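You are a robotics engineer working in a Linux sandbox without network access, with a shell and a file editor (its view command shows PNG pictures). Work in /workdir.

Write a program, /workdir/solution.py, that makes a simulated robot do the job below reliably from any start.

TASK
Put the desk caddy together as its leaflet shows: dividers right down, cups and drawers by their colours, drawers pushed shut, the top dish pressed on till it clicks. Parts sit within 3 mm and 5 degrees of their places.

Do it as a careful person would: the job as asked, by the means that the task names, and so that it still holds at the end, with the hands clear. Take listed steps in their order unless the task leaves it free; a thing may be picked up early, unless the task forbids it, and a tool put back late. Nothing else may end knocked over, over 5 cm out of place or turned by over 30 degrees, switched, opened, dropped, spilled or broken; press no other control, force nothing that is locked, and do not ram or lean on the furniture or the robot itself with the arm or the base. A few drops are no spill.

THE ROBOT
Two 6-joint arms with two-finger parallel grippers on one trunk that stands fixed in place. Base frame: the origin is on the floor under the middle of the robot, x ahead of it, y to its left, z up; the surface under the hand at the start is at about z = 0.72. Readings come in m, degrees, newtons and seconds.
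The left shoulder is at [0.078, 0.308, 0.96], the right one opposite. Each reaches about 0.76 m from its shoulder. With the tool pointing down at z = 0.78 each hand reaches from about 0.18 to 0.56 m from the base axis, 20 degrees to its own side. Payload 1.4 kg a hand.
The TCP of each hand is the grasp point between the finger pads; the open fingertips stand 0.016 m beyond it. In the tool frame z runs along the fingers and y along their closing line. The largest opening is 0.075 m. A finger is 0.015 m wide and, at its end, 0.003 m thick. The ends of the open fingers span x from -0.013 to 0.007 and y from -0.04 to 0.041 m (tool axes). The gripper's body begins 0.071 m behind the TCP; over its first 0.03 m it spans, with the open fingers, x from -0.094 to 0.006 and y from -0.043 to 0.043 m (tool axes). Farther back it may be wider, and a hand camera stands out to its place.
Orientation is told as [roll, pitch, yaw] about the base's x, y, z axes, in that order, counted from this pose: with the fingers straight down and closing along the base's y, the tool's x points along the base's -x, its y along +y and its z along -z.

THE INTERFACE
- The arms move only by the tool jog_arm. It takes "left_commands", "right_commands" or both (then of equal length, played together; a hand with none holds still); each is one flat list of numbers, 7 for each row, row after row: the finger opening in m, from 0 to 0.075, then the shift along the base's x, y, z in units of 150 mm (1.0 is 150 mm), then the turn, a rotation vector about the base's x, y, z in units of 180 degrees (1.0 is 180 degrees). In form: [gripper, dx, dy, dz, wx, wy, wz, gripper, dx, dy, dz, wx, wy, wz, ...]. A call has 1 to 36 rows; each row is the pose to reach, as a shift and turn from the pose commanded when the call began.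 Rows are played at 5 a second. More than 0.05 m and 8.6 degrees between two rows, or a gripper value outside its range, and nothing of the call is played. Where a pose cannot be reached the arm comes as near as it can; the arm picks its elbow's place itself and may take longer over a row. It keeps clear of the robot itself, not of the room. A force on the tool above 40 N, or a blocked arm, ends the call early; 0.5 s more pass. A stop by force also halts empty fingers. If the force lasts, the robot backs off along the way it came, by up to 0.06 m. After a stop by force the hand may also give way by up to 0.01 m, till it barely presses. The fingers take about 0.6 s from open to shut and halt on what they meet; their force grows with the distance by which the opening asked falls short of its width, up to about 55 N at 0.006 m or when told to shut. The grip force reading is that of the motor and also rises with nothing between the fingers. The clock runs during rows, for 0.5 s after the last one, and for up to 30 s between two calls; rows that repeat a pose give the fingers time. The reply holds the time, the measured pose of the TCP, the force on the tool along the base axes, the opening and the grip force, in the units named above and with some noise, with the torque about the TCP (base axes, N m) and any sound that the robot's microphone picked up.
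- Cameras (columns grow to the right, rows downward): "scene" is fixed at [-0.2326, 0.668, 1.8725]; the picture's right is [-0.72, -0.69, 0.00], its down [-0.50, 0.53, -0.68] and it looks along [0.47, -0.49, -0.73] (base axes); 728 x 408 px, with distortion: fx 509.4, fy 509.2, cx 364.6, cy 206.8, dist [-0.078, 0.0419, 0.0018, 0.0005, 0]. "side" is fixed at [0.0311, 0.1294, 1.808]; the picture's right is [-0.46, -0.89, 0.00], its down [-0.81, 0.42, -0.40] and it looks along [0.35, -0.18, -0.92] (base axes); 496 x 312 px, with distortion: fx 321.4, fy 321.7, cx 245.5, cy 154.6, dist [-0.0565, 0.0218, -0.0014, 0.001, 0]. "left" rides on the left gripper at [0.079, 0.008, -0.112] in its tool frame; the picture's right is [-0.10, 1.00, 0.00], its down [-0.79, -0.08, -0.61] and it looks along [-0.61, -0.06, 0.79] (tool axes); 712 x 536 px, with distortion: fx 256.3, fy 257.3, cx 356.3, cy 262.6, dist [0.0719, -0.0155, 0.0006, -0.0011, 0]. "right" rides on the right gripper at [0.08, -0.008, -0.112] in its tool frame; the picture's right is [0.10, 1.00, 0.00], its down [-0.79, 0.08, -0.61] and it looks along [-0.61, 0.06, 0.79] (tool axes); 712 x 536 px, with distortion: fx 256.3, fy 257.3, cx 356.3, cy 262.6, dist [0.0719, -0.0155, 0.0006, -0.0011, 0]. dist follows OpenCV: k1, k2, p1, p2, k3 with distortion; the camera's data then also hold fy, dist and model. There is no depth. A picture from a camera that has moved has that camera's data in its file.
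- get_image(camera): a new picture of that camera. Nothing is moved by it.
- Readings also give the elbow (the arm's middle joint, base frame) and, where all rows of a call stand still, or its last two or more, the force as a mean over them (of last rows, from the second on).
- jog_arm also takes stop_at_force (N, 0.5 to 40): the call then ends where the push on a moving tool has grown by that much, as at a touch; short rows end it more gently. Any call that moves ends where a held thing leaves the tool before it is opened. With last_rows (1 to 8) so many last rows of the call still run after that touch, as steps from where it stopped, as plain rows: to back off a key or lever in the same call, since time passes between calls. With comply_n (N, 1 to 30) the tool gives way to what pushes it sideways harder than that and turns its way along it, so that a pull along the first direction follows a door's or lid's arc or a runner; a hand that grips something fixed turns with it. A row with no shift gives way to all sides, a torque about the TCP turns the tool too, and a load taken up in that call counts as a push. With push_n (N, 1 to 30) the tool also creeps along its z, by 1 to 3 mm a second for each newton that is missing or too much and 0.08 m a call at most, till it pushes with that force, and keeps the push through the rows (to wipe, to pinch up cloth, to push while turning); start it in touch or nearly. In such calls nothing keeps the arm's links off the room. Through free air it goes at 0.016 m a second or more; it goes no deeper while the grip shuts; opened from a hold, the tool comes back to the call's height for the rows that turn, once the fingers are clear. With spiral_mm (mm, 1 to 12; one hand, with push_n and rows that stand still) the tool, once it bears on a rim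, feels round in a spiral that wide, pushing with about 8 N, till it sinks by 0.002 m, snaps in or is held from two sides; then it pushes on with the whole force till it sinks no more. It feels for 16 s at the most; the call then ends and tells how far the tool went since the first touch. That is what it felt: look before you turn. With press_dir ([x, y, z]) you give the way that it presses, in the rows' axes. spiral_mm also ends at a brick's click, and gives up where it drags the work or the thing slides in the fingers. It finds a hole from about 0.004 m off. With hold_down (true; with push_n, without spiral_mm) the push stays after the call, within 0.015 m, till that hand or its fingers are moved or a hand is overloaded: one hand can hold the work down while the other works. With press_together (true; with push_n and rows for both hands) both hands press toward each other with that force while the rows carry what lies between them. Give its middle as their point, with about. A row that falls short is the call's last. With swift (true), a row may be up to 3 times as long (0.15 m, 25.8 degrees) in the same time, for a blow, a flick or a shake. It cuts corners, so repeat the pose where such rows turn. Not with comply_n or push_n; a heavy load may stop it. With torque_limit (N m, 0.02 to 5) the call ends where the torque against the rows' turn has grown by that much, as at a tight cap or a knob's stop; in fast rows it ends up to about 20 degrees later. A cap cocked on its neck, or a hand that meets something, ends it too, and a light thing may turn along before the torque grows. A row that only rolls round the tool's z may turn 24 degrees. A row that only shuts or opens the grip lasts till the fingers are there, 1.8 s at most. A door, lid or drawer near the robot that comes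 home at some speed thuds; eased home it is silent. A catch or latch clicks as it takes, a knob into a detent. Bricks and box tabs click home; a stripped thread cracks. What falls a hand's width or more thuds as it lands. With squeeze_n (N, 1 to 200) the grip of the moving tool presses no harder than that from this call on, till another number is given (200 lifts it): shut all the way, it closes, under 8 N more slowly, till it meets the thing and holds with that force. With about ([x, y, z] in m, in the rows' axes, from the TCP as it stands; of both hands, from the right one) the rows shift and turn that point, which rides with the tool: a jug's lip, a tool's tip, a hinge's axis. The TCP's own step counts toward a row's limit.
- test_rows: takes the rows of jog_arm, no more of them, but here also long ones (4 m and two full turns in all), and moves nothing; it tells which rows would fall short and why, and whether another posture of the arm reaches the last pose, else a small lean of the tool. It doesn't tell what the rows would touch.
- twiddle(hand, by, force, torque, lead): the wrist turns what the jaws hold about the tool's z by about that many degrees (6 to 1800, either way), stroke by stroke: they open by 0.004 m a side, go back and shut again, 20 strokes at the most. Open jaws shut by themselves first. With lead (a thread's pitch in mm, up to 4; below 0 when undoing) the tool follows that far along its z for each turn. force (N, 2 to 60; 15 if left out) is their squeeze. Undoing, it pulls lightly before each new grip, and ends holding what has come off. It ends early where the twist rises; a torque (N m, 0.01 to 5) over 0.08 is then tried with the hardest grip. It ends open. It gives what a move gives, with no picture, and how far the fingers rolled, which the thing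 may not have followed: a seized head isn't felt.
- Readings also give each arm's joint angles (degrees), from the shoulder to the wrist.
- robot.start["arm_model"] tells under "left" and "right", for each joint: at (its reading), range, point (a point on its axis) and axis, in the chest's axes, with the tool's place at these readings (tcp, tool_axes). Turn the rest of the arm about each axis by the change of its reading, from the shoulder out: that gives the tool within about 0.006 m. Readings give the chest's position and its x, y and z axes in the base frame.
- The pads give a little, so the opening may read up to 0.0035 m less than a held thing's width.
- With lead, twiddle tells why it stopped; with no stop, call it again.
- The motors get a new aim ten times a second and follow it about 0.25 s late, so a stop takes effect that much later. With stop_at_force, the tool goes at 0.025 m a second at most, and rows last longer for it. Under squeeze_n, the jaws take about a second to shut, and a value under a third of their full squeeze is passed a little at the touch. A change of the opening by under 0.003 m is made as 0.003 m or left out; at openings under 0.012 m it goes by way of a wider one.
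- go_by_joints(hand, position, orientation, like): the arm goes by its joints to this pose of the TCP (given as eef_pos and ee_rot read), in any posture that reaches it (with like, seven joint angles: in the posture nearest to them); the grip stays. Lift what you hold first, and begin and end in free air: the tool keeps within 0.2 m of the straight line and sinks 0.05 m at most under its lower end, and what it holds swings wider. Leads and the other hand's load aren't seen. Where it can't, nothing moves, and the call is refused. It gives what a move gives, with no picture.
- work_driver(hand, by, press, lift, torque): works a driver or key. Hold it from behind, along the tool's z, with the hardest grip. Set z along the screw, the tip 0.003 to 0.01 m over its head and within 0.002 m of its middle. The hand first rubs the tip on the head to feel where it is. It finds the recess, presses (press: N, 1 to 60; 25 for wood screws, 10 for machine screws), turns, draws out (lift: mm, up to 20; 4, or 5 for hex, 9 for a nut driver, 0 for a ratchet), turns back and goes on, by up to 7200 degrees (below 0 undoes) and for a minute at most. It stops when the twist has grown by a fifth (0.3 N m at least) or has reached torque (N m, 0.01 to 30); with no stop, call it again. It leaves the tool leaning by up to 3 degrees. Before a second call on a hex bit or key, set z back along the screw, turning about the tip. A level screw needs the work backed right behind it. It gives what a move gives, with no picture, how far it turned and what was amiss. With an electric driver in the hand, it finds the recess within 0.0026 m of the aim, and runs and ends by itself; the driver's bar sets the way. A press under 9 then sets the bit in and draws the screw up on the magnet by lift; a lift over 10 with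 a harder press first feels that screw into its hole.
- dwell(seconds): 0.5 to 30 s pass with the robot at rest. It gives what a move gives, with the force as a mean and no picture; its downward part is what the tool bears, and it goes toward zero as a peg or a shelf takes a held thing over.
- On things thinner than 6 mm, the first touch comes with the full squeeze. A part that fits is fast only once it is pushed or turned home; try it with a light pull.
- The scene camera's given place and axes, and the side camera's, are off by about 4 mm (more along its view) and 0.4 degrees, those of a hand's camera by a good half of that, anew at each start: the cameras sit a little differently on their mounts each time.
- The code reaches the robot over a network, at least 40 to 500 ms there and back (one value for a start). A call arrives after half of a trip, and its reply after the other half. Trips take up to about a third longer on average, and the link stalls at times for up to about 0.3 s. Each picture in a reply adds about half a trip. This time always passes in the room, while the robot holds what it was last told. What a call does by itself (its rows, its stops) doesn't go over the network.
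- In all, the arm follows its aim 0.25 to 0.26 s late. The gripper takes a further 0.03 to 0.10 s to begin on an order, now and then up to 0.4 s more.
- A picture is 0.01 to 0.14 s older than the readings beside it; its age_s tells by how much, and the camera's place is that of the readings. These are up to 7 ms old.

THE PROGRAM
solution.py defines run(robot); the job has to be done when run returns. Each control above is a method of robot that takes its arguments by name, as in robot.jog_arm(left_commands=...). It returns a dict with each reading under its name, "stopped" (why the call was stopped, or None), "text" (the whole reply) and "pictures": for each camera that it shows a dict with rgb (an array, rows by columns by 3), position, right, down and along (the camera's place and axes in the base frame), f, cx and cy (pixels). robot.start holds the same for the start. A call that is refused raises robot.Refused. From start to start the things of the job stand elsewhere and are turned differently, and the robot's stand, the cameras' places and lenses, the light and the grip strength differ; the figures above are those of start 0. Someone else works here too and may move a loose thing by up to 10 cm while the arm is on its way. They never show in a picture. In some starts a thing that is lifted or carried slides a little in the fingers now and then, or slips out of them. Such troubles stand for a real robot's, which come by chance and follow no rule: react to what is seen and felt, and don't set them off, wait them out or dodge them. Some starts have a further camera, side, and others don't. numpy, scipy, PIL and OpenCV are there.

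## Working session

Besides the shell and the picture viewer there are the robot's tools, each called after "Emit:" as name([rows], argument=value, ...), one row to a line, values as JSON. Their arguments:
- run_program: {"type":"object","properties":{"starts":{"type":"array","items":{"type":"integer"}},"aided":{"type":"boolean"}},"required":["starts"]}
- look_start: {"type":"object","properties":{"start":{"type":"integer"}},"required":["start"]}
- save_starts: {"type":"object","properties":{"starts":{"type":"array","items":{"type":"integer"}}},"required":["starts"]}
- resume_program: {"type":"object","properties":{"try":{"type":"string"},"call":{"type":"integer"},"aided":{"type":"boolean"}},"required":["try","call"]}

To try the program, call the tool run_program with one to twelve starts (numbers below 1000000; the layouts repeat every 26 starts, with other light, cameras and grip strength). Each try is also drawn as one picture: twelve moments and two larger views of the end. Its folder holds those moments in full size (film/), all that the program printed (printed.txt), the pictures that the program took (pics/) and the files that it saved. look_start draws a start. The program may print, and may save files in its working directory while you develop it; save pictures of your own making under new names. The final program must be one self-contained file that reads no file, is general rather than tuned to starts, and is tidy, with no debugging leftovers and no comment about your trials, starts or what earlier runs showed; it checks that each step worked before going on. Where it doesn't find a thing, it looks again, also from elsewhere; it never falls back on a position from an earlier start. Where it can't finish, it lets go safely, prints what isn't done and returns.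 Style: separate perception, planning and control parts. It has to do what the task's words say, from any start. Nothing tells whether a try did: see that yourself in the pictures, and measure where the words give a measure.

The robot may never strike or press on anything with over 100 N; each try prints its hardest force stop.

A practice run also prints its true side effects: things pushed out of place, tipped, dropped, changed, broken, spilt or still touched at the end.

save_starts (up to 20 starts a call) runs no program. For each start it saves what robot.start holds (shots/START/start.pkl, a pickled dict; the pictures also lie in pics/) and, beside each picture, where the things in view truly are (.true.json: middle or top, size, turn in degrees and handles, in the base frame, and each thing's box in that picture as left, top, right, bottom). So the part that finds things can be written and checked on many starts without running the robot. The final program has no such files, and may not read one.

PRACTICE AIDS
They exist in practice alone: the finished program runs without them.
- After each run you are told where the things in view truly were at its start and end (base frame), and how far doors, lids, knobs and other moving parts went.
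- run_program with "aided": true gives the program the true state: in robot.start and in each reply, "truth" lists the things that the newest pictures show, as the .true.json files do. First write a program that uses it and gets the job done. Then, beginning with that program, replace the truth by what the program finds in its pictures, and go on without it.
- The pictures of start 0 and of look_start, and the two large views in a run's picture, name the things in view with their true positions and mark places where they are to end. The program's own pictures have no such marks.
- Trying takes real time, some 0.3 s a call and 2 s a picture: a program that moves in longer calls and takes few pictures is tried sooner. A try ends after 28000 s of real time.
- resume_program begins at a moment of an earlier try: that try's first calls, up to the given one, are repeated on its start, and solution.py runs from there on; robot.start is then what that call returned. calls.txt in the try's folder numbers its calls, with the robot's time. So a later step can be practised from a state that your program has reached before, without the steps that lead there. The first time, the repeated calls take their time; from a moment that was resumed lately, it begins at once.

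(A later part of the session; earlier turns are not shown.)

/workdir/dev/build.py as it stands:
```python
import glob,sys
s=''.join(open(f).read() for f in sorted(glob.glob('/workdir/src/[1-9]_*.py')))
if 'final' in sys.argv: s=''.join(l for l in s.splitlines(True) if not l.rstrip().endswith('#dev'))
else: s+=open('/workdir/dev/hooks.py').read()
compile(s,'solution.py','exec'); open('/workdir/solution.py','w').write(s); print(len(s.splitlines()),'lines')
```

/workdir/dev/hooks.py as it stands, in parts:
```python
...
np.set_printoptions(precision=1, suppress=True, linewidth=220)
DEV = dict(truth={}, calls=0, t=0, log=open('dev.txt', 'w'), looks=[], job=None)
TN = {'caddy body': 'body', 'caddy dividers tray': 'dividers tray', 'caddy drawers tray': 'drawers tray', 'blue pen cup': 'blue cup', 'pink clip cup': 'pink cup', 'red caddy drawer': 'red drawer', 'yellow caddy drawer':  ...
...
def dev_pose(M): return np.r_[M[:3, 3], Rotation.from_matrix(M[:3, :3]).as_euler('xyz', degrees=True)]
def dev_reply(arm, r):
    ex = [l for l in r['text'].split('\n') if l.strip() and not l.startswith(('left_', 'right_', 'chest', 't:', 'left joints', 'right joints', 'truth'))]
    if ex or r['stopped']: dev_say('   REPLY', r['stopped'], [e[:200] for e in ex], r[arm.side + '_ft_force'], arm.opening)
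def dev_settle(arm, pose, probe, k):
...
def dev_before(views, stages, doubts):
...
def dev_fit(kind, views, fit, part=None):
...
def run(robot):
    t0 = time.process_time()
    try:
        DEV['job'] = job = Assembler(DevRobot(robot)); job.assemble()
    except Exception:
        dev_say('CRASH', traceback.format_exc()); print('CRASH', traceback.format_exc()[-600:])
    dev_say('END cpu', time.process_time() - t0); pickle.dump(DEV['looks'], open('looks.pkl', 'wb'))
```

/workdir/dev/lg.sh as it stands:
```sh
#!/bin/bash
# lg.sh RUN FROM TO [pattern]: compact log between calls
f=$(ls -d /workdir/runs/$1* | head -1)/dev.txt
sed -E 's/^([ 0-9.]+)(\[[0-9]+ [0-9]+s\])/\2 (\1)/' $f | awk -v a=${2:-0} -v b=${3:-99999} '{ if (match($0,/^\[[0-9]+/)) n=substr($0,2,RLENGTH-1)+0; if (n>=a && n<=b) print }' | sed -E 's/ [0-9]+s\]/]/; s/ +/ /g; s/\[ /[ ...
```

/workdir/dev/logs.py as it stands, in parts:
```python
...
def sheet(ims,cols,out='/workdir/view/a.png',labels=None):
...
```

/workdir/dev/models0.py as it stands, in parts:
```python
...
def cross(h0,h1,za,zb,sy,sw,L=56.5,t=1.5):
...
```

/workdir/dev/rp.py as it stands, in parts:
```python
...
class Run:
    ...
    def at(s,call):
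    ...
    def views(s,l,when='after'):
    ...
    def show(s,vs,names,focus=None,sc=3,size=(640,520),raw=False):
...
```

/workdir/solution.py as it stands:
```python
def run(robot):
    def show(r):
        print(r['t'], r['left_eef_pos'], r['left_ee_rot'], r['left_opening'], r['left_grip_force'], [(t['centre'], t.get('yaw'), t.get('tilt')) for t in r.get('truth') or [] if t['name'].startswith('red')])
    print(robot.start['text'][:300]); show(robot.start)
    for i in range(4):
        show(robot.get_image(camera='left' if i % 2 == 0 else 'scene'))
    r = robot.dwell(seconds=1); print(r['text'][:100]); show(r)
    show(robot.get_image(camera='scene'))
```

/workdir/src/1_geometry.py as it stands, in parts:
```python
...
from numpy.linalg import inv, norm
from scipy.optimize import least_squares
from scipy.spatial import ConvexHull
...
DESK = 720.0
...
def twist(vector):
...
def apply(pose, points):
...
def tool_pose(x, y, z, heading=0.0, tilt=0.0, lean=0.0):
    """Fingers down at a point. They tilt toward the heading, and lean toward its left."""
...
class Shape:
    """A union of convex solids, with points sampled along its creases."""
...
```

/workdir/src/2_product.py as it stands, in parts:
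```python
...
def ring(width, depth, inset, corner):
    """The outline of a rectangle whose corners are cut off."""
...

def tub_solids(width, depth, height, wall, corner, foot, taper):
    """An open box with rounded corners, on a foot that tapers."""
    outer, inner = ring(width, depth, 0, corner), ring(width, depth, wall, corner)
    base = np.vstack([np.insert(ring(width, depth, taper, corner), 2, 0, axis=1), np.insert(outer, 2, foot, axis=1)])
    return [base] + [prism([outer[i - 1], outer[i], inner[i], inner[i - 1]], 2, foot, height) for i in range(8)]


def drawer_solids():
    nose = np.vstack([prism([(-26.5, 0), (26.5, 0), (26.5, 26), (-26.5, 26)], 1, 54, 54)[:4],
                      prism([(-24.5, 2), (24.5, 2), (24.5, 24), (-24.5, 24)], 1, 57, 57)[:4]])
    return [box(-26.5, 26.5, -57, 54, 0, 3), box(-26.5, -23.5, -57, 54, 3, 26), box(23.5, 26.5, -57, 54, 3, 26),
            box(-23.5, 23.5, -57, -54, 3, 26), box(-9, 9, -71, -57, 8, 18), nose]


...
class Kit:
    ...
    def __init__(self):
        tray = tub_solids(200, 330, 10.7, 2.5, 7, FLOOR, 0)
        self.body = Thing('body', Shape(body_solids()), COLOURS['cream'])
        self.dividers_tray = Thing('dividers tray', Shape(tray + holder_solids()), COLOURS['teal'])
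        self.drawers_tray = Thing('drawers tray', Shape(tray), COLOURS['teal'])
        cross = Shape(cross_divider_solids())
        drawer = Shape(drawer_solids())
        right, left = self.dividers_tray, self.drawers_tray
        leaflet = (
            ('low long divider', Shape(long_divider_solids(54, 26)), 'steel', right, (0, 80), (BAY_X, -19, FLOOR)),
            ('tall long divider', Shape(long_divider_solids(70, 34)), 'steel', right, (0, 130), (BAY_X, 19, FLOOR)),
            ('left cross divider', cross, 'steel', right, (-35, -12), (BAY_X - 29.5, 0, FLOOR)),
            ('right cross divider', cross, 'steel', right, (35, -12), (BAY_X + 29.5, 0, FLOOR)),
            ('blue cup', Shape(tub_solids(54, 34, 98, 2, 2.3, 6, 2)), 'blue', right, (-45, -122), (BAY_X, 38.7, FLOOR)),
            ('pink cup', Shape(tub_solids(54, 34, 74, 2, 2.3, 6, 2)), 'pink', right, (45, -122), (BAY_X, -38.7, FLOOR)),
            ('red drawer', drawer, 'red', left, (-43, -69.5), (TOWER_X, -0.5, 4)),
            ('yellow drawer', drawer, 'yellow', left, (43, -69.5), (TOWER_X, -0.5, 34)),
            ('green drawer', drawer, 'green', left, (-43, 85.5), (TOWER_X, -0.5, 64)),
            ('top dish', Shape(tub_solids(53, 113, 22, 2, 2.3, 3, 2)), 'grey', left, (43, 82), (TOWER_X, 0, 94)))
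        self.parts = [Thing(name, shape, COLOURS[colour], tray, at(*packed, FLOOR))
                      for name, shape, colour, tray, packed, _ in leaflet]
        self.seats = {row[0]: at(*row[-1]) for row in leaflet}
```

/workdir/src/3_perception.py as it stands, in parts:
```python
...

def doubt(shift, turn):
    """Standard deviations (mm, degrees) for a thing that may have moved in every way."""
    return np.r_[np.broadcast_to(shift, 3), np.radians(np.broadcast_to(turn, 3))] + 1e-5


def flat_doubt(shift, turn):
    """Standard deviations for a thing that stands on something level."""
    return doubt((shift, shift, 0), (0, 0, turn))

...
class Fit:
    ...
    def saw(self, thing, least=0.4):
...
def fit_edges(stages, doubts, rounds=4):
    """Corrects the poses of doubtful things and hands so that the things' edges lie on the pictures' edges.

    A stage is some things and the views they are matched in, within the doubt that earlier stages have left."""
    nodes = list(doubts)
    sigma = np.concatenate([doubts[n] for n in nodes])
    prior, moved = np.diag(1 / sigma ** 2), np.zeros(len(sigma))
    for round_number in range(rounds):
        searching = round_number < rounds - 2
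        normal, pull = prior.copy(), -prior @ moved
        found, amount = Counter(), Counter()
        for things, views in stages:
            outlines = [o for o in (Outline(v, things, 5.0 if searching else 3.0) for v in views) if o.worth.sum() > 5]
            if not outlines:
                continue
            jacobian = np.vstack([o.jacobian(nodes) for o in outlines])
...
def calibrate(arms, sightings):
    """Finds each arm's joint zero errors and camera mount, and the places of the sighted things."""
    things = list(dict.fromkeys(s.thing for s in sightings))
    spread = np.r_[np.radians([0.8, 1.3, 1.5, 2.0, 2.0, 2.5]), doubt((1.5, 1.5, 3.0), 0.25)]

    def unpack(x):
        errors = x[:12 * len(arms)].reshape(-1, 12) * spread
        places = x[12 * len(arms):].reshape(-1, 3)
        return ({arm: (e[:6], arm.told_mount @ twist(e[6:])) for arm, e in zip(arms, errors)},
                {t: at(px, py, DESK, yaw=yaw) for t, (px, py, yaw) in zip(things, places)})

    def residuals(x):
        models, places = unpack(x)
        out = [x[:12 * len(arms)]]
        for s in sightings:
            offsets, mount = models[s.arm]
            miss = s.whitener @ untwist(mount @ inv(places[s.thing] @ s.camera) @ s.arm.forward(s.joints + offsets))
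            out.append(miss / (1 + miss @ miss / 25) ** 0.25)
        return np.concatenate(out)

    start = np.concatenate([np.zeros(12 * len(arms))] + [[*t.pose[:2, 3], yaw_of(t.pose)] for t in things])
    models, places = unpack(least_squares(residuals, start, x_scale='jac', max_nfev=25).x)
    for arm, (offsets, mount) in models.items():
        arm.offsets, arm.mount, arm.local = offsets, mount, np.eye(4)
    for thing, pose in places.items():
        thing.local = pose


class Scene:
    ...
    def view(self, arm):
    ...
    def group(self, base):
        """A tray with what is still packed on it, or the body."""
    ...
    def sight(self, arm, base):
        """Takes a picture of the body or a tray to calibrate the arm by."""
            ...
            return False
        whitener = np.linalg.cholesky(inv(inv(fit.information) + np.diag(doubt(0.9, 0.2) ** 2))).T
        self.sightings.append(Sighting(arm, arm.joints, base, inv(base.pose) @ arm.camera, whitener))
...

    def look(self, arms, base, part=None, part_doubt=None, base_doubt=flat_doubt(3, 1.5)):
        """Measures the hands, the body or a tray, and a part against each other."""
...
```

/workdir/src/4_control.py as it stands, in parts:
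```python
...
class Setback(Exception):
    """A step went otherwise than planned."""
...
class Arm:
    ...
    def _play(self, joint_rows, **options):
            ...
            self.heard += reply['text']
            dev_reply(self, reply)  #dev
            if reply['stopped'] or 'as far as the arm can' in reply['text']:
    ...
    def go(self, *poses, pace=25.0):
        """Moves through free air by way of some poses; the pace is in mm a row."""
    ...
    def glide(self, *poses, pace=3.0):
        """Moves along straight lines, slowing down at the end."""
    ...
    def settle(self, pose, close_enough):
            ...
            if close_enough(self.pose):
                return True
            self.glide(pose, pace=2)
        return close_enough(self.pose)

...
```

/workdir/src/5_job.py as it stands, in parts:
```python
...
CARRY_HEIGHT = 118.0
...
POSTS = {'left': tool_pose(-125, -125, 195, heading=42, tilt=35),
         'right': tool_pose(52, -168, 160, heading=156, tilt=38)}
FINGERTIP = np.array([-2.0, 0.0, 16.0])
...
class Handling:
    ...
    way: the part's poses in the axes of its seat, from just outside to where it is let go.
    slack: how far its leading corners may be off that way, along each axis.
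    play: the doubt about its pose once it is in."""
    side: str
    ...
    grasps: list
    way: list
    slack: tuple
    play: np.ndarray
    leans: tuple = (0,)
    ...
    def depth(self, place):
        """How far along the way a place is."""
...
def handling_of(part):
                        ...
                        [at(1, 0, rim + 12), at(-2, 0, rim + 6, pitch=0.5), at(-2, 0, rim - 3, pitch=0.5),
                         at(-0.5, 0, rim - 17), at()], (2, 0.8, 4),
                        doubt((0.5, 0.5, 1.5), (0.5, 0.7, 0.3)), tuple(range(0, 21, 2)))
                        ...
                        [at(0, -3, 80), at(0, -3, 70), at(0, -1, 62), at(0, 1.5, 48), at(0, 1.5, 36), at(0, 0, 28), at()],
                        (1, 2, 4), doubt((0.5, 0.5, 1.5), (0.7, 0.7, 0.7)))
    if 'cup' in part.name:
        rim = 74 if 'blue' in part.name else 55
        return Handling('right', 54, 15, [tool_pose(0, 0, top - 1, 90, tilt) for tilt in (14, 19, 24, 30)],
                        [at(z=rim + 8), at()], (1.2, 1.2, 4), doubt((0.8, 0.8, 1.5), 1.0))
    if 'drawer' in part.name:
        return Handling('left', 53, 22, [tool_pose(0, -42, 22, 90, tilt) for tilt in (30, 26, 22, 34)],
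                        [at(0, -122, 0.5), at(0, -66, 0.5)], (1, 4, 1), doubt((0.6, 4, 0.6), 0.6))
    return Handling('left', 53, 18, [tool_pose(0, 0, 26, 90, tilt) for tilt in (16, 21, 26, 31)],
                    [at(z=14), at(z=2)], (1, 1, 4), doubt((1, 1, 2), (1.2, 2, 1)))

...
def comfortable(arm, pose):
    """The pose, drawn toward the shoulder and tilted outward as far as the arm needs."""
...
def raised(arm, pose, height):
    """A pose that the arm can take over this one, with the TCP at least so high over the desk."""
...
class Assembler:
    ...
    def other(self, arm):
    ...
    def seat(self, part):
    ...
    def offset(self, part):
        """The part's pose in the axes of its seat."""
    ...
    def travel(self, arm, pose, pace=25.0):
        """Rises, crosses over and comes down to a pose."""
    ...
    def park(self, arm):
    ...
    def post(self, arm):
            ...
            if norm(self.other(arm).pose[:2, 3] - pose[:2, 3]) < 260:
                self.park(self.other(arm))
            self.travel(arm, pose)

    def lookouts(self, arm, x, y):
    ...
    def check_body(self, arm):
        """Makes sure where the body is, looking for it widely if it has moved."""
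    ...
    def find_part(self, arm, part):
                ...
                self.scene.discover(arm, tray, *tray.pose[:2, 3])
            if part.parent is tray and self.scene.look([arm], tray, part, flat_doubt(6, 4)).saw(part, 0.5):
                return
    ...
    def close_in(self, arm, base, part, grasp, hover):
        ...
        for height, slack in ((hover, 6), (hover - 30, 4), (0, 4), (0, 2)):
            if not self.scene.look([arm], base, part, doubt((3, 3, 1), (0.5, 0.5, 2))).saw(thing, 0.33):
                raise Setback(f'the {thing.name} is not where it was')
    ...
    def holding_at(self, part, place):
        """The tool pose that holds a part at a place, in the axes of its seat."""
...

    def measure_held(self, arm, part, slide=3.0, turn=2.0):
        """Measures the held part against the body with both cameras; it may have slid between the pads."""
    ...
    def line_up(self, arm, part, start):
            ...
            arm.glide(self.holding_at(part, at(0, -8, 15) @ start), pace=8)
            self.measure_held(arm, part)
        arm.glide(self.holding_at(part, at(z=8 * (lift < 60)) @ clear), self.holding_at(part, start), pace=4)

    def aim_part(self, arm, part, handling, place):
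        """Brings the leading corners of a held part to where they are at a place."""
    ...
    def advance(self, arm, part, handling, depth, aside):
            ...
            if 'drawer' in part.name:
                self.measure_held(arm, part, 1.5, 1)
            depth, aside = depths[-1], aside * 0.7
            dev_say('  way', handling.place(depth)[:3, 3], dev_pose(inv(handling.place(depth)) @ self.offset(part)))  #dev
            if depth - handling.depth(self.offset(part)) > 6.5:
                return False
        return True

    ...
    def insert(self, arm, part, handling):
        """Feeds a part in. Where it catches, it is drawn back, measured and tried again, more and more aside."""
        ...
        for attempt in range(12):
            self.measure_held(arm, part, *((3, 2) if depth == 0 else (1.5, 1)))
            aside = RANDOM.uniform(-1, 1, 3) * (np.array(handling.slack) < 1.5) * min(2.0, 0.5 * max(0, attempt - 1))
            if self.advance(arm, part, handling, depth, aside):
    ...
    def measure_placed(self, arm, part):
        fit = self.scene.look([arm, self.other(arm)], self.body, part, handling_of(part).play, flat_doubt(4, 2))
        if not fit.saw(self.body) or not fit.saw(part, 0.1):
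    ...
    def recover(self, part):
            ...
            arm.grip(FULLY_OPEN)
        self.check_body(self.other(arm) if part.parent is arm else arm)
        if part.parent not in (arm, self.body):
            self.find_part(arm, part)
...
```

```bash
cd /workdir/dev; python3 build.py; cat > t26.py <<'E'
exec(open('/workdir/dev/rp.py').read())
r=Run('020_start3')
ims=[]
for c in (215,228,305):
    l=r.at(c); vs=r.views(l,'after'); n='blue cup' if c<290 else 'pink cup'
    ims+=r.show(vs,[n],sc=3,size=(520,560))
    print(l['truth'][n])
l=r.at(292); vs=r.views(l,'after');ims.insert(3,r.show(vs,['pink cup'],sc=3,size=(520,560))[0])
logs.sheet(ims,3)
E
OMP_NUM_THREADS=1 python3 t26.py
```

```text
1395 lines
[{'name': 'blue pen cup', 'centre': [0.366, -0.228, 0.773], 'size': [0.054, 0.034, 0.098], 'yaw': -96.0, 'tilt': 0, 'foot_top_z': [0.724, 0.822]}]
[{'name': 'blue pen cup', 'centre': [0.561, -0.052, 0.849], 'size': [0.054, 0.034, 0.098], 'yaw': -86.0, 'tilt': 3, 'foot_top_z': [0.799, 0.899]}]
[{'name': 'pink clip cup', 'centre': [0.486, -0.057, 0.819], 'size': [0.054, 0.034, 0.074], 'yaw': -86.0, 'tilt': 1, 'foot_top_z': [0.781, 0.856]}]
```

View /workdir/view/a.png

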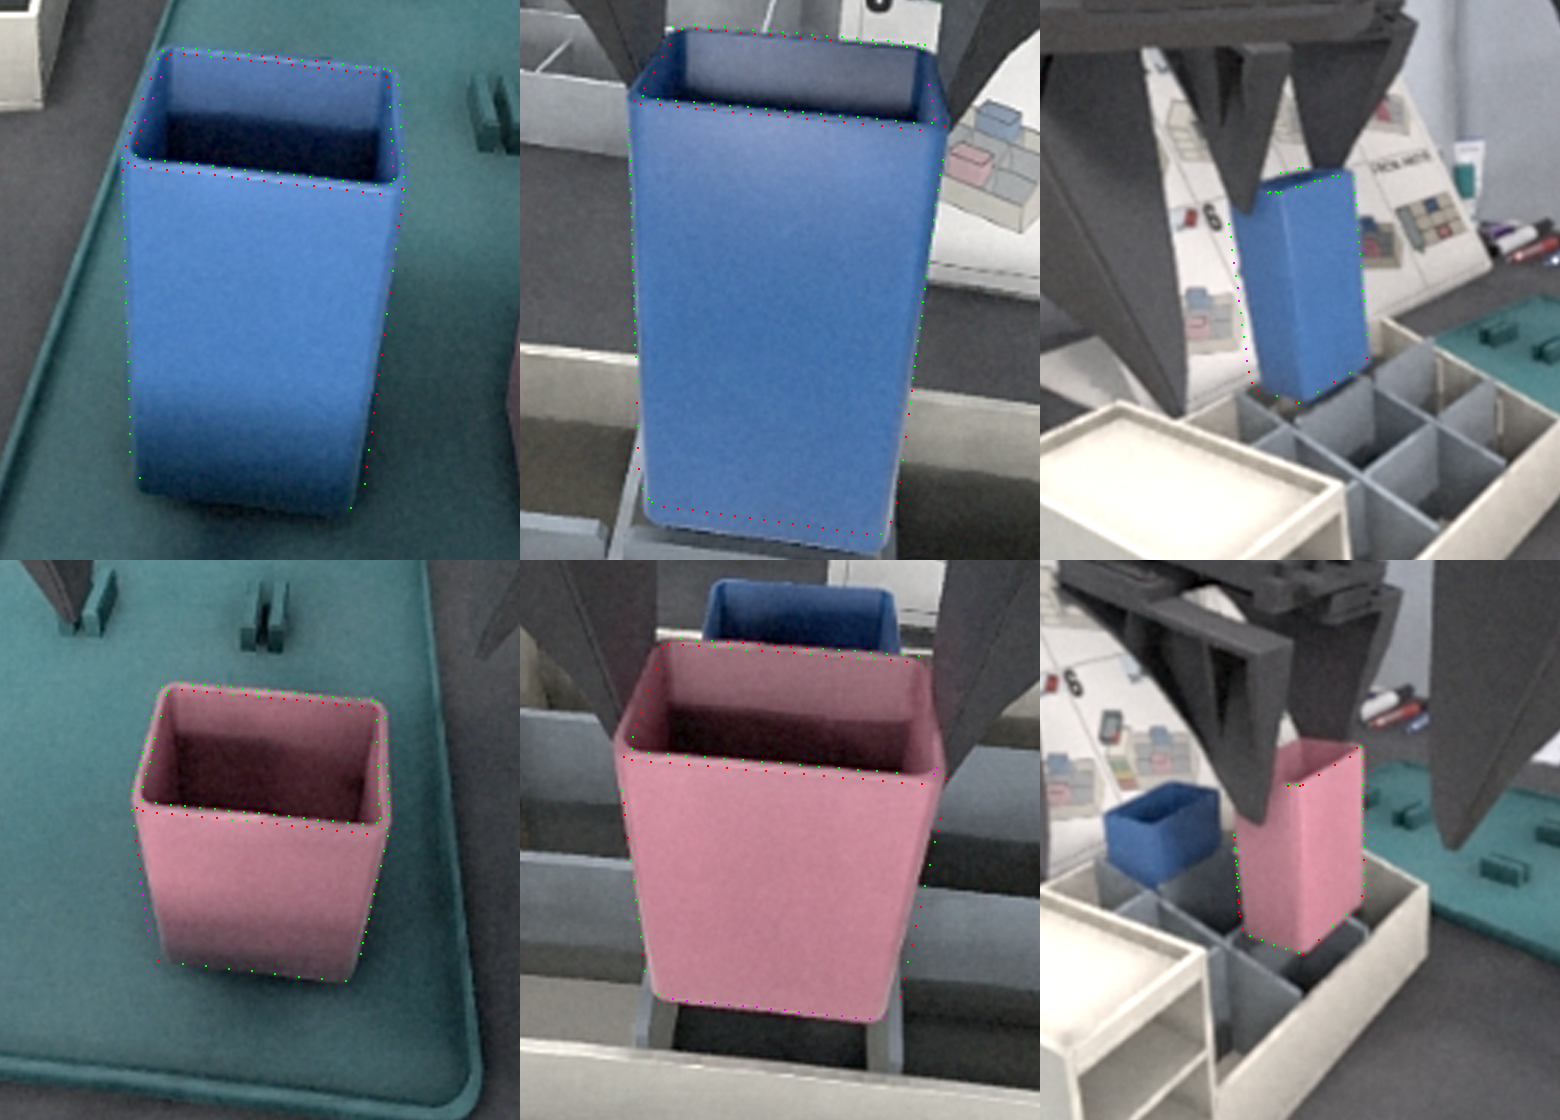

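```bash
cd /workdir/src; python3 - <<'E'
s=open('2_product.py').read()
old=s[s.index("def tub_solids("):s.index("def drawer_solids(")]
new='''def tub_solids(width, depth, height, wall, corner, floor, draft):
    """An open box with rounded corners, whose sides draw in by a draft toward the bottom."""
    def level(z, inset):
        return np.insert(ring(width, depth, inset + draft * (1 - z / height), corner + 0.6 * draft * (1 - z / height)),
                         2, z, axis=1)
    walls = [np.vstack([np.vstack([level(z, 0)[[i - 1, i]], level(z, wall)[[i, i - 1]]]) for z in (floor, height)])
             for i in range(8)]
    return [np.vstack([level(0, 0), level(floor, 0)])] + walls


'''
s=s.replace(old,new); open('2_product.py','w').write(s)
E
cd ../dev; cat > t27.py <<'E'
exec(open('/workdir/dev/rp.py').read())
import sys
n=sys.argv[1]; H={'blue cup':98,'pink cup':74}[n]
items=[]
for rn in ('020_start3','020_start5'):
    r=Run(rn)
    ls=[l for l in r.looks if l['before'] and n in l['before']['doubts'] and l['truth'][n][0]['tilt']<4]
    items+=[(r,l) for l in ls[:6]]
def score(w,d,h,wall,corner,draft):
    sh=Shape(tub_solids(w,d,h,wall,corner,2,draft)); out=[]
    for r,l in items:
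        r.things[n].shape=sh
        vs=r.views(l,'after'); t=r.things[n]
        for k in range(2): f=fit_edges([([t],vs)],{t:doubt(2,2)},4)
        out.append(f.support[t])
    return np.mean(out)
p=[54,34,H,2,2.3,2.0]
for i,vals in ((5,(1,1.5,2,2.5,3,4)),(3,(1,1.5,2)),(4,(1.5,2.3,3,4)),(5,(1.5,2,2.5,3)),(0,(53,53.5,54,54.5)),(1,(33,33.5,34,34.5))):
    res=[score(*(p[:i]+[v]+p[i+1:])) for v in vals]; print(i,vals,np.round(res,3),flush=True); p[i]=vals[int(np.argmax(res))]
print(p)
E
(OMP_NUM_THREADS=1 python3 t27.py 'blue cup' > /tmp/a.txt 2>&1 & OMP_NUM_THREADS=1 python3 t27.py 'pink cup' > /tmp/b.txt 2>&1; wait); cat /tmp/a.txt /tmp/b.txt
```

```text
5 (1, 1.5, 2, 2.5, 3, 4) [0.52 0.53 0.53 0.53 0.51 0.47]
3 (1, 1.5, 2) [0.52 0.53 0.53]
4 (1.5, 2.3, 3, 4) [0.52 0.53 0.54 0.53]
5 (1.5, 2, 2.5, 3) [0.54 0.54 0.52 0.5 ]
0 (53, 53.5, 54, 54.5) [0.52 0.54 0.54 0.54]
1 (33, 33.5, 34, 34.5) [0.53 0.54 0.54 0.53]
[54, 34, 98, 2, 3, 1.5]
5 (1, 1.5, 2, 2.5, 3, 4) [0.62 0.64 0.63 0.6  0.58 0.55]
3 (1, 1.5, 2) [0.59 0.62 0.64]
4 (1.5, 2.3, 3, 4) [0.62 0.64 0.64 0.6 ]
5 (1.5, 2, 2.5, 3) [0.64 0.63 0.6  0.58]
0 (53, 53.5, 54, 54.5) [0.62 0.63 0.64 0.62]
1 (33, 33.5, 34, 34.5) [0.6  0.63 0.64 0.63]
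[54, 34, 74, 2, 2.3, 1.5]
```

```bash
cd /workdir; W=170 dev/lg.sh 020_start12 44 290 | grep -v "look divider" | head -90
```

```text
[45] sight body=0.69/480
[47] discover drawers tray True [466.1 240 720 0 0 -87.9]
[48] sight drawers=0.62/181
[50] sight drawers=0.65/167
[52] sight drawers=0.66/208
[54] sight drawers=0.65/194
[55] body [484.8 -78.2 720 0 0 -89.4] 4.3 [506 -63.2 720 0 0 -90] 0.1
[58] look body=0.70/579
[60] look body=0.65/632
[62] look body=0.62/704
[64] look body=0.62/682
[71] look body=0.69/577
[71] body [499 -66.7 720 0 0 -90.7] 0.7 [509 -56.7 720 0 0 -90] 0.1
[72] grasp low long divider lean 2 tilt 18.0 ease 11.9
[82] gripped 2.2 [-0.7 -0.6 2 0 0 -0]
[86] look body=0.71/593 low lon=0.57/133 moved [-0.2 -1.7 1.4 -0.2 0.4 -0.3] body [0.3 2.2 0] | [6.7 -7.5 106.5 -0.5 -0.2 -0.1] true [6.5 -7.8 106] yaw 0
[89] look body=0.73/583 low lon=0.49/132 | [2.6 0 61.2 0 -0.3 0.1] true [3.2 0.1 61] yaw 0
[90] ( 0.8) way [-2 0 50] [0.3 -1.4 -1 -0.3 -0.1 0.1]
[91] way [-1 0 38] [0.3 -1.9 -1.5 -0.2 -0.2 0.1]
[92] way [-0.4 0 26] [1.2 -1.6 -1.3 -0.3 -0.1 -0.1]
[93] way [-0.2 0 14] [0.6 -1.4 0 -0.4 -0.2 0]
[94] way [0 0 2] [0.8 -1.7 -0.5 -0.4 -0.2 -0.1]
[95] way [0 0 -3] [0.6 -1.2 3.2 -0.2 0 -0]
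[96] bottom [1.4 -0.9 0.1 -0.2 -0.1 -0.1]
[101] look body=0.71/550 low lon=0.36/169 moved [-0.1 -1 0.6 -1 0.1 0] | [-0.1 -1 0.6 -1 0.1 0] true [0.2 0 0] yaw 0
[101] SEATED? low long divider 1.1 1.0 true [0.2 0 0] yaw 0
[101] body [501.3 -67.6 720 0 0 -90.5] 0.5 [509 -57.6 720 0 0 -90] 0.1
[101] grasp tall long divider lean 12 tilt 18.0 ease 12.6
[113] gripped 3.7 [-1.7 -4.7 -3.3 0 0 0]
[117] look body=0.72/594 tall lo=0.62/131 moved [1.2 -1.8 -0.7 -0.2 -1.2 -0.2] body [-0.9 -0.8 0] | [9 0.3 103.8 -0.4 -1.7 -0.1] true [7.8 0.3 103] yaw 0 tilt 2
[120] look body=0.73/551 tall lo=0.58/136 body [0.2 0.9 0] | [4.1 -2 73.4 0.1 -0.4 -0.2] true [3.9 -1.9 73] yaw 0 tilt 1
[126] ( 2.9 3.2 2.1 2.8 1.9 1.5) way [-2 0 61.5] [0.9 -0.7 -4.5 -0.1 -0.3 -0]
[127] way [-1 0 49.5] [1 -0.7 -2.5 0 -0.1 -0.2]
[128] way [-0.4 0 37.5] [0 0.1 -1.2 0.2 0.1 0.1]
[129] way [-0.3 0 25.5] [0.4 0.2 0 0.1 0 0]
[130] way [-0.2 0 13.5] [0.1 0.2 0.5 0.2 0 -0]
[131] way [0 0 1.5] [0.9 0.4 -1.7 0.1 -0.1 -0.2]
[132] way [0 0 -3] [0.3 0.1 2.2 0.1 -0.1 0]
[133] bottom [0.8 0.1 -1.4 0.1 0 0.1]
[138] look body=0.70/569 tall lo=0.37/155 moved [0 -1.2 0.2 -0.7 0.5 0.2] | [0 -1.2 0.2 -0.7 0.5 0.2] true [-0.1 0 0] yaw 0
[138] SEATED? tall long divider 1.2 0.9 true [-0.1 0 0] yaw 0
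[138] body [502.2 -67 720 0 0 -90.5] 0.4 [509 -57 720 0 0 -90] 0.1
[138] grasp left cross divider lean 0 tilt 18.0 ease 60.8
[149] gripped 2.2 [1.4 -0.6 1.7 0 0 -0]
[153] look body=0.70/955 left cr=0.60/121 moved [-1.8 -8.3 1.5 0.4 0.2 -0.3] body [0.1 1 0] | [-1.5 -16.4 107.7 0.1 0 0.1] true [-1.4 -18.1 107] yaw 0
[156] look body=0.70/1033 left cr=0.65/115 | [1.4 -3.5 78.9 -0.1 -0.2 -0.6] true [1.2 -5 79] yaw 0
[158] ( 1.9 0.7) way [0 -2.5 68] [0.1 -1.2 1.4 -0.1 0.1 0]
[159] way [0 0.1 56] [1.5 -0.8 -1.4 0 -0.1 -0.2]
[160] way [0 1.5 44] [0.4 -1.2 0.3 -0.2 0.2 -0.2]
[161] way [0 0.7 32] [0.4 -0.6 -0.1 -0.2 -0.1 0.1]
[162] way [0 0 20] [-0.6 -1 -0.2 -0.2 -0.1 0.2]
[163] way [0 0 8] [1.2 0 4.4 -0.1 0 -0.1]
[164] way [0 0 -3] [-0.1 -0.9 14.5 0 0 -0.1]
[167] look body=0.65/1172 left cr=0.69/69 | [0.8 0.3 14.3 0.3 0 0.1] true [1 -1 14] yaw 0
[169] ( 1.1 0.6) way [0 0 6.5] [0.1 0 5.2 0.3 0.1 0.1]
[170] way [0 0 -3] [0 0.3 14.2 0.3 0.1 -0]
[173] look body=0.65/1175 left cr=0.69/67 | [-0.1 0.4 14 0.5 0.3 0.2] true [0 -1 13] yaw 0
[176] ( 1.2 1.1 0.3) way [0 0 6.2] [0.5 0.1 6.7 0 -0.2 -0]
[179] look body=0.71/1048 left cr=0.67/113 | [2.7 -2.1 74.2 -0.9 -0.7 -0.2] true [2.1 -2 74] yaw 0 tilt 2
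[182] ( 3.0 1.2 0.9) way [0 -2.5 68] [0.4 -1.3 -0.8 0 0.2 0.1]
[183] way [0 0.1 56] [0.8 -2.4 -3.2 -0.5 -0.2 -0]
[184] way [0 1.5 44] [0.2 -0.1 -1 0.1 -0.1 -0.1]
[185] way [0 0.7 32] [0.9 -0.2 -0.6 0 0.1 -0.1]
[186] way [0 0 20] [-0.4 -0.5 -0.9 0.2 0.1 0.2]
[187] way [0 0 8] [0.3 -0.2 3.7 0.2 0.1 -0]
[188] way [0 0 -3] [0.3 -0.2 14 0.2 0.1 0.1]
[191] look body=0.65/1173 left cr=0.68/69 | [-0.3 0.3 14.1 0.3 0.1 0.3] true [0 -1 14] yaw 0
[193] ( 1.3 0.9) way [0 0 6] [-0.8 0.2 6 0.1 0 0]
[194] way [0 0 -3] [-1.1 -0.1 14.7 0.1 0 0]
[197] look body=0.66/1186 left cr=0.68/74 | [-0.6 0.6 17.3 0.3 0 -0] true [0 0 16] yaw 0 tilt 1
[199] ( 1.4 0.6) way [0 0 6.7] [1 0.7 6.3 0.3 0.2 -0.2]
[200] way [0 0 -3] [0.7 0.6 15.6 0.3 0 0]
[203] look body=0.70/1065 left cr=0.66/113 | [1.6 -2.8 73.1 -1 -0.3 -0.2] true [1.1 -2 73] yaw 0 tilt 1
[206] ( 3.6 1.8 0.4) way [0 -2.5 68] [-2.3 0.7 -0.2 0.3 0.1 -0]
[207] way [0 0.1 56] [0 -0.6 -1.2 -0.1 -0.3 -0.2]
[208] way [0 1.5 44] [-0.4 -0.6 -1.1 -0.1 -0.4 -0.2]
[209] way [0 0.7 32] [0.4 -0.6 -1.5 -0.1 -0.3 0.1]
[210] way [0 0 20] [0.3 0.1 -0.1 -0.1 -0.2 0.1]
[211] way [0 0 8] [0 -0.3 4.6 -0.1 -0.2 0.1]
[212] way [0 0 -3] [-0.2 -0.5 14.3 -0.1 -0.2 -0.1]
[215] look body=0.65/1183 left cr=0.69/71 | [0 0 15.7 -0.1 -0.2 0.1] true [0 0 15] yaw 0 tilt 1
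[217] ( 1.8 0.9) way [0 0 6.3] [1.2 -0.2 6 0.1 0.1 -0.1]
[218] way [0 0 -3] [1 -0.3 14.8 0.1 0.2 -0]
[221] look body=0.65/1179 left cr=0.69/63 | [0.5 0.6 12.9 0.6 0.4 0] true [1 -1 12] yaw 0
[224] ( 1.6 1.2 0.5) way [0 0 6.8] [0.8 0.3 5.9 0.2 0.2 0]
[225] way [0 0 -3] [-0.4 -0.3 15.2 0.2 0.2 0.1]
[228] look body=0.70/1053 left cr=0.65/114 | [1.9 -1.9 74.6 -0.8 -0.1 -0.2] true [2.1 -3 74] yaw 0 tilt 1
[234] ( 1.5 1.3 1.2 1.3 1.2 1.1) way [0 -2.5 68] [0.1 1.4 -1.7 0.3 0 -0.1]
[235] way [0 0.1 56] [1.8 -1.7 -2.6 -0.5 0 0.1]
[236] way [0 1.5 44] [0.6 -0.9 -2.3 -0.3 -0.2 0.1]
```

```bash
cd /workdir/src; python3 - <<'E'
s=open('2_product.py').read()
s=s.replace("tub_solids(54, 34, 98, 2, 2.3, 6, 2)","tub_solids(54, 34, 98, 2, 2.6, 2, 1.7)").replace("tub_solids(54, 34, 74, 2, 2.3, 6, 2)","tub_solids(54, 34, 74, 2, 2.6, 2, 1.7)")
s=s.replace("tub_solids(53, 113, 22, 2, 2.3, 3, 2)","tub_solids(53, 113, 22, 2, 2.6, 2, 1)")
open('2_product.py','w').write(s)

s=open('3_perception.py').read()
s=s.replace("from scipy.optimize","from scipy.linalg import block_diag\nfrom scipy.optimize")
s=s.replace('''def doubt(shift, turn):
    """Standard deviations (mm, degrees) for a thing that may have moved in every way."""
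    return np.r_[np.broadcast_to(shift, 3), np.radians(np.broadcast_to(turn, 3))] + 1e-5


def flat_doubt(shift, turn):
    """Standard deviations for a thing that stands on something level."""
''','''def doubt(shift, turn, pivot=np.eye(4)):
    """The covariance of a pose, from standard deviations (mm, degrees) along and about the axes of a pivot."""
    spread = np.r_[np.broadcast_to(shift, 3), np.radians(np.broadcast_to(turn, 3))] + 1e-5
    axes = pivot[:3, :3]
    root = np.block([[axes, np.cross(pivot[:3, 3], axes.T).T], [np.zeros((3, 3)), axes]]) * spread
    return root @ root.T


def flat_doubt(shift, turn):
    """The doubt about a thing that stands on something level."""
''')
s=s.replace('''    sigma = np.concatenate([doubts[n] for n in nodes])
    prior, moved = np.diag(1 / sigma ** 2), np.zeros(len(sigma))
''','''    prior, moved = block_diag(*(inv(doubts[n]) for n in nodes)), np.zeros(6 * len(nodes))
''')
s=s.replace("spread = np.r_[np.radians([0.8, 1.3, 1.5, 2.0, 2.0, 2.5]), doubt((1.5, 1.5, 3.0), 0.25)]","spread = np.r_[np.radians([0.8, 1.3, 1.5, 2.0, 2.0, 2.5]), 1.5, 1.5, 3.0, np.radians([0.25] * 3)]")
s=s.replace("inv(fit.information) + np.diag(doubt(0.9, 0.2) ** 2)","inv(fit.information) + doubt(0.9, 0.2)")
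old=s[s.index("    def look(self"):]
new='''    def look(self, arms, base, part=None, part_doubts=(None,), base_doubt=flat_doubt(3, 1.5)):
        """Measures the hands, the body or a tray, and a part against each other.

        Each further doubt about the part is tried only while the fit is poor."""
        views = [self.view(arm) for arm in arms]
        doubts = {base: base_doubt, **{arm: doubt(2.5, 0.5) for arm in arms}}
        stages = [([t for t in self.group(base) if t is not part], [view]) for view in views]
        stages += [([part], views)] if part else []
        before = {node: node.local for node in [*doubts, part or base]}
        results = []
        for rank, part_doubt in enumerate(part_doubts):
            if not rank: dev_before(views, stages, {**doubts, part or base: part_doubt if part else base_doubt})  #dev
            fit = fit_edges(stages, {**doubts, part: part_doubt} if part else doubts)
            results.append((fit.support.get(part or base, 0) - 0.03 * rank, fit, {n: n.local for n in before}))
            for node, local in before.items():
                node.local = local
            if fit.saw(part or base, 0.5):
                break
        _, fit, found = max(results, key=lambda result: result[0])
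        for node in before if fit.saw(part or base, 0.25) else ():
            node.local = found[node]
        dev_fit('look', views, fit, part)  #dev
        return fit
'''
s=s.replace(old,new); open('3_perception.py','w').write(s)
s=open('1_geometry.py').read()
s=s.replace("from scipy.optimize","from scipy.linalg import block_diag\nfrom scipy.optimize"); open('1_geometry.py','w').write(s)

s=open('4_control.py').read()
s=s.replace("dev_reply(self, reply)  #dev","dev_reply(self, reply, joint_rows)  #dev")
open('4_control.py','w').write(s)

s=open('5_job.py').read()
s=s.replace("'right': tool_pose(52, -168, 160, heading=156, tilt=38)}","'right': tool_pose(95, -160, 160, heading=163, tilt=40)}")
s=s.replace("""    slack: how far its leading corners may be off that way, along each axis.
""","""    guided: how far before the way's end it can be let go, if the fingers get no farther.
    slack: how far its leading corners may be off that way, along each axis.
""").replace("    way: list\n    slack","    way: list\n    guided: float\n    slack")
s=s.replace("at(-0.5, 0, rim - 17), at()], (2, 0.8, 4),","at(-0.5, 0, rim - 17), at()], 25, (2, 0.8, 4),")
s=s.replace("                        (1, 2, 4), doubt((0.5","                        21, (1, 2, 4), doubt((0.5")
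s=s.replace("54, 15, [tool_pose(0, 0, top - 1, 90, tilt)","54, 25, [tool_pose(0, 0, top - 1, 90, tilt)")
s=s.replace("[at(z=rim + 8), at()], (1.2, 1.2, 4), doubt((0.8, 0.8, 1.5), 1.0))","[at(z=rim + 8), at()], 20, (1.2, 1.2, 4), doubt((1.2, 1.2, 1.5), 1.0))")
s=s.replace("at(0, -66, 0.5)], (1, 4, 1),","at(0, -66, 0.5)], 12, (1, 4, 1),")
s=s.replace("[at(z=14), at(z=2)], (1, 1, 4)","[at(z=14), at(z=2)], 0, (1, 1, 4)")
s=s.replace("self.scene.look([arm], tray, part, flat_doubt(6, 4))","self.scene.look([arm], tray, part, [flat_doubt(6, 4)])")
s=s.replace("self.scene.look([arm], base, part, doubt((3, 3, 1), (0.5, 0.5, 2)))","self.scene.look([arm], base, part, [doubt((3, 3, 1), (0.5, 0.5, 2))])")
s=s.replace("part, handling_of(part).play, flat_doubt(4, 2))","part, [handling_of(part).play], flat_doubt(4, 2))")
old=s[s.index("    def measure_held("):s.index("    def aim_part(")]
new='''    def measure_held(self, arm, part, slide=2.0, turn=1.5):
        """Measures the held part against the body with both cameras; it may have slid or turned between the pads."""
        pads = inv(part.local) @ at(z=8)
        doubts = [doubt((k * slide, 1.2, k * slide), (0.7, k * turn, 0.7), pads) for k in (1, 2.5, 5)]
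        fit = self.scene.look([arm, self.other(arm)], self.body, part, doubts)
        if not fit.saw(self.body) or not fit.saw(part, 0.33):
            raise Setback(f'the {part.name} or the body was not seen')

    def line_up(self, arm, part, start):
        """Carries a held part to just outside its seat."""
        if 'drawer' in part.name:
            lift = 45 - self.kit.seats[part.name][2, 3]
            front = self.holding_at(part, at(0, -22, max(lift, 0)) @ start)
            rise = raised(arm, arm.pose, front[2, 3] - DESK)
            arm.local = np.eye(4)
            arm.go(rise, comfortable(arm, at(y=rise[1, 3] - front[1, 3]) @ front), comfortable(arm, front), pace=15)
            approach = [at(0, -8, 0) @ start]
        else:
            clear = at(x=4 * ('long' in part.name)) @ start
            lift = max(22, CARRY_HEIGHT - 5 - (self.kit.seats[part.name] @ start)[2, 3])
            self.travel(arm, comfortable(arm, self.holding_at(part, at(z=lift) @ clear)))
            approach = [at(z=8) @ clear]
        self.measure_held(arm, part, 4, 2)
        arm.glide(*[self.holding_at(part, place) for place in approach + [start]], pace=4)

'''
s=s.replace(old,new)
s=s.replace("""            self.measure_held(arm, part, *((3, 2) if depth == 0 else (1.5, 1)))
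""","""            self.measure_held(arm, part)
""")
s=s.replace("""        return True

    def withdraw""","""        return True

    def withdraw""")
s=s.replace("""            if depth - handling.depth(self.offset(part)) > 6.5:
                return False
""","""            reached = handling.depth(self.offset(part))
            if depth - reached > 6.5:
                return reached > end - 3 - handling.guided
""")
s=s.replace("self.measure_held(arm, part, 1.5, 1)","self.measure_held(arm, part)")
s=s.replace("""        self.check_body(self.other(arm) if part.parent is arm else arm)
""","""        self.park(self.other(arm))
        self.check_body(self.other(arm) if part.parent is arm else arm)
""")
open('5_job.py','w').write(s)

s=open('../dev/hooks.py').read()
s=s.replace("def dev_reply(arm, r):\n","def dev_reply(arm, r, rows):\n    DEV['moves'].append(dict(call=DEV['calls'], side=arm.side, rows=np.array(rows), q=arm.joints, t=r['t'], f=r[arm.side + '_ft_force'], opening=arm.opening, offsets=arm.offsets))\n")
s=s.replace("looks=[],","looks=[], moves=[],").replace("pickle.dump(DEV['looks'], open('looks.pkl', 'wb'))","pickle.dump(DEV['looks'], open('looks.pkl', 'wb')); pickle.dump(DEV['moves'], open('moves.pkl', 'wb'))")
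s=s.replace("[e[:200] for e in ex], r[arm.side + '_ft_force'], arm.opening)","[e[:200] for e in ex if e != r['stopped']], r[arm.side + '_ft_force'], arm.opening, dev_pose(arm.pose)[:3])")
open('../dev/hooks.py','w').write(s)
E
cd ../dev; python3 build.py; python3 - <<'E'
exec(open('/workdir/dev/rp.py').read())
D=doubt((0,0,0),(0,1,0),at(0,0,90)); w,v=np.linalg.eigh(D); x=v[:,-1]*np.sqrt(w[-1]); print(x, apply(twist(x),[0,0,90]))
E
```

```text
1417 lines
[-1.57  0.    0.    0.    0.02  0.  ] [-0.    0.   89.99]
```

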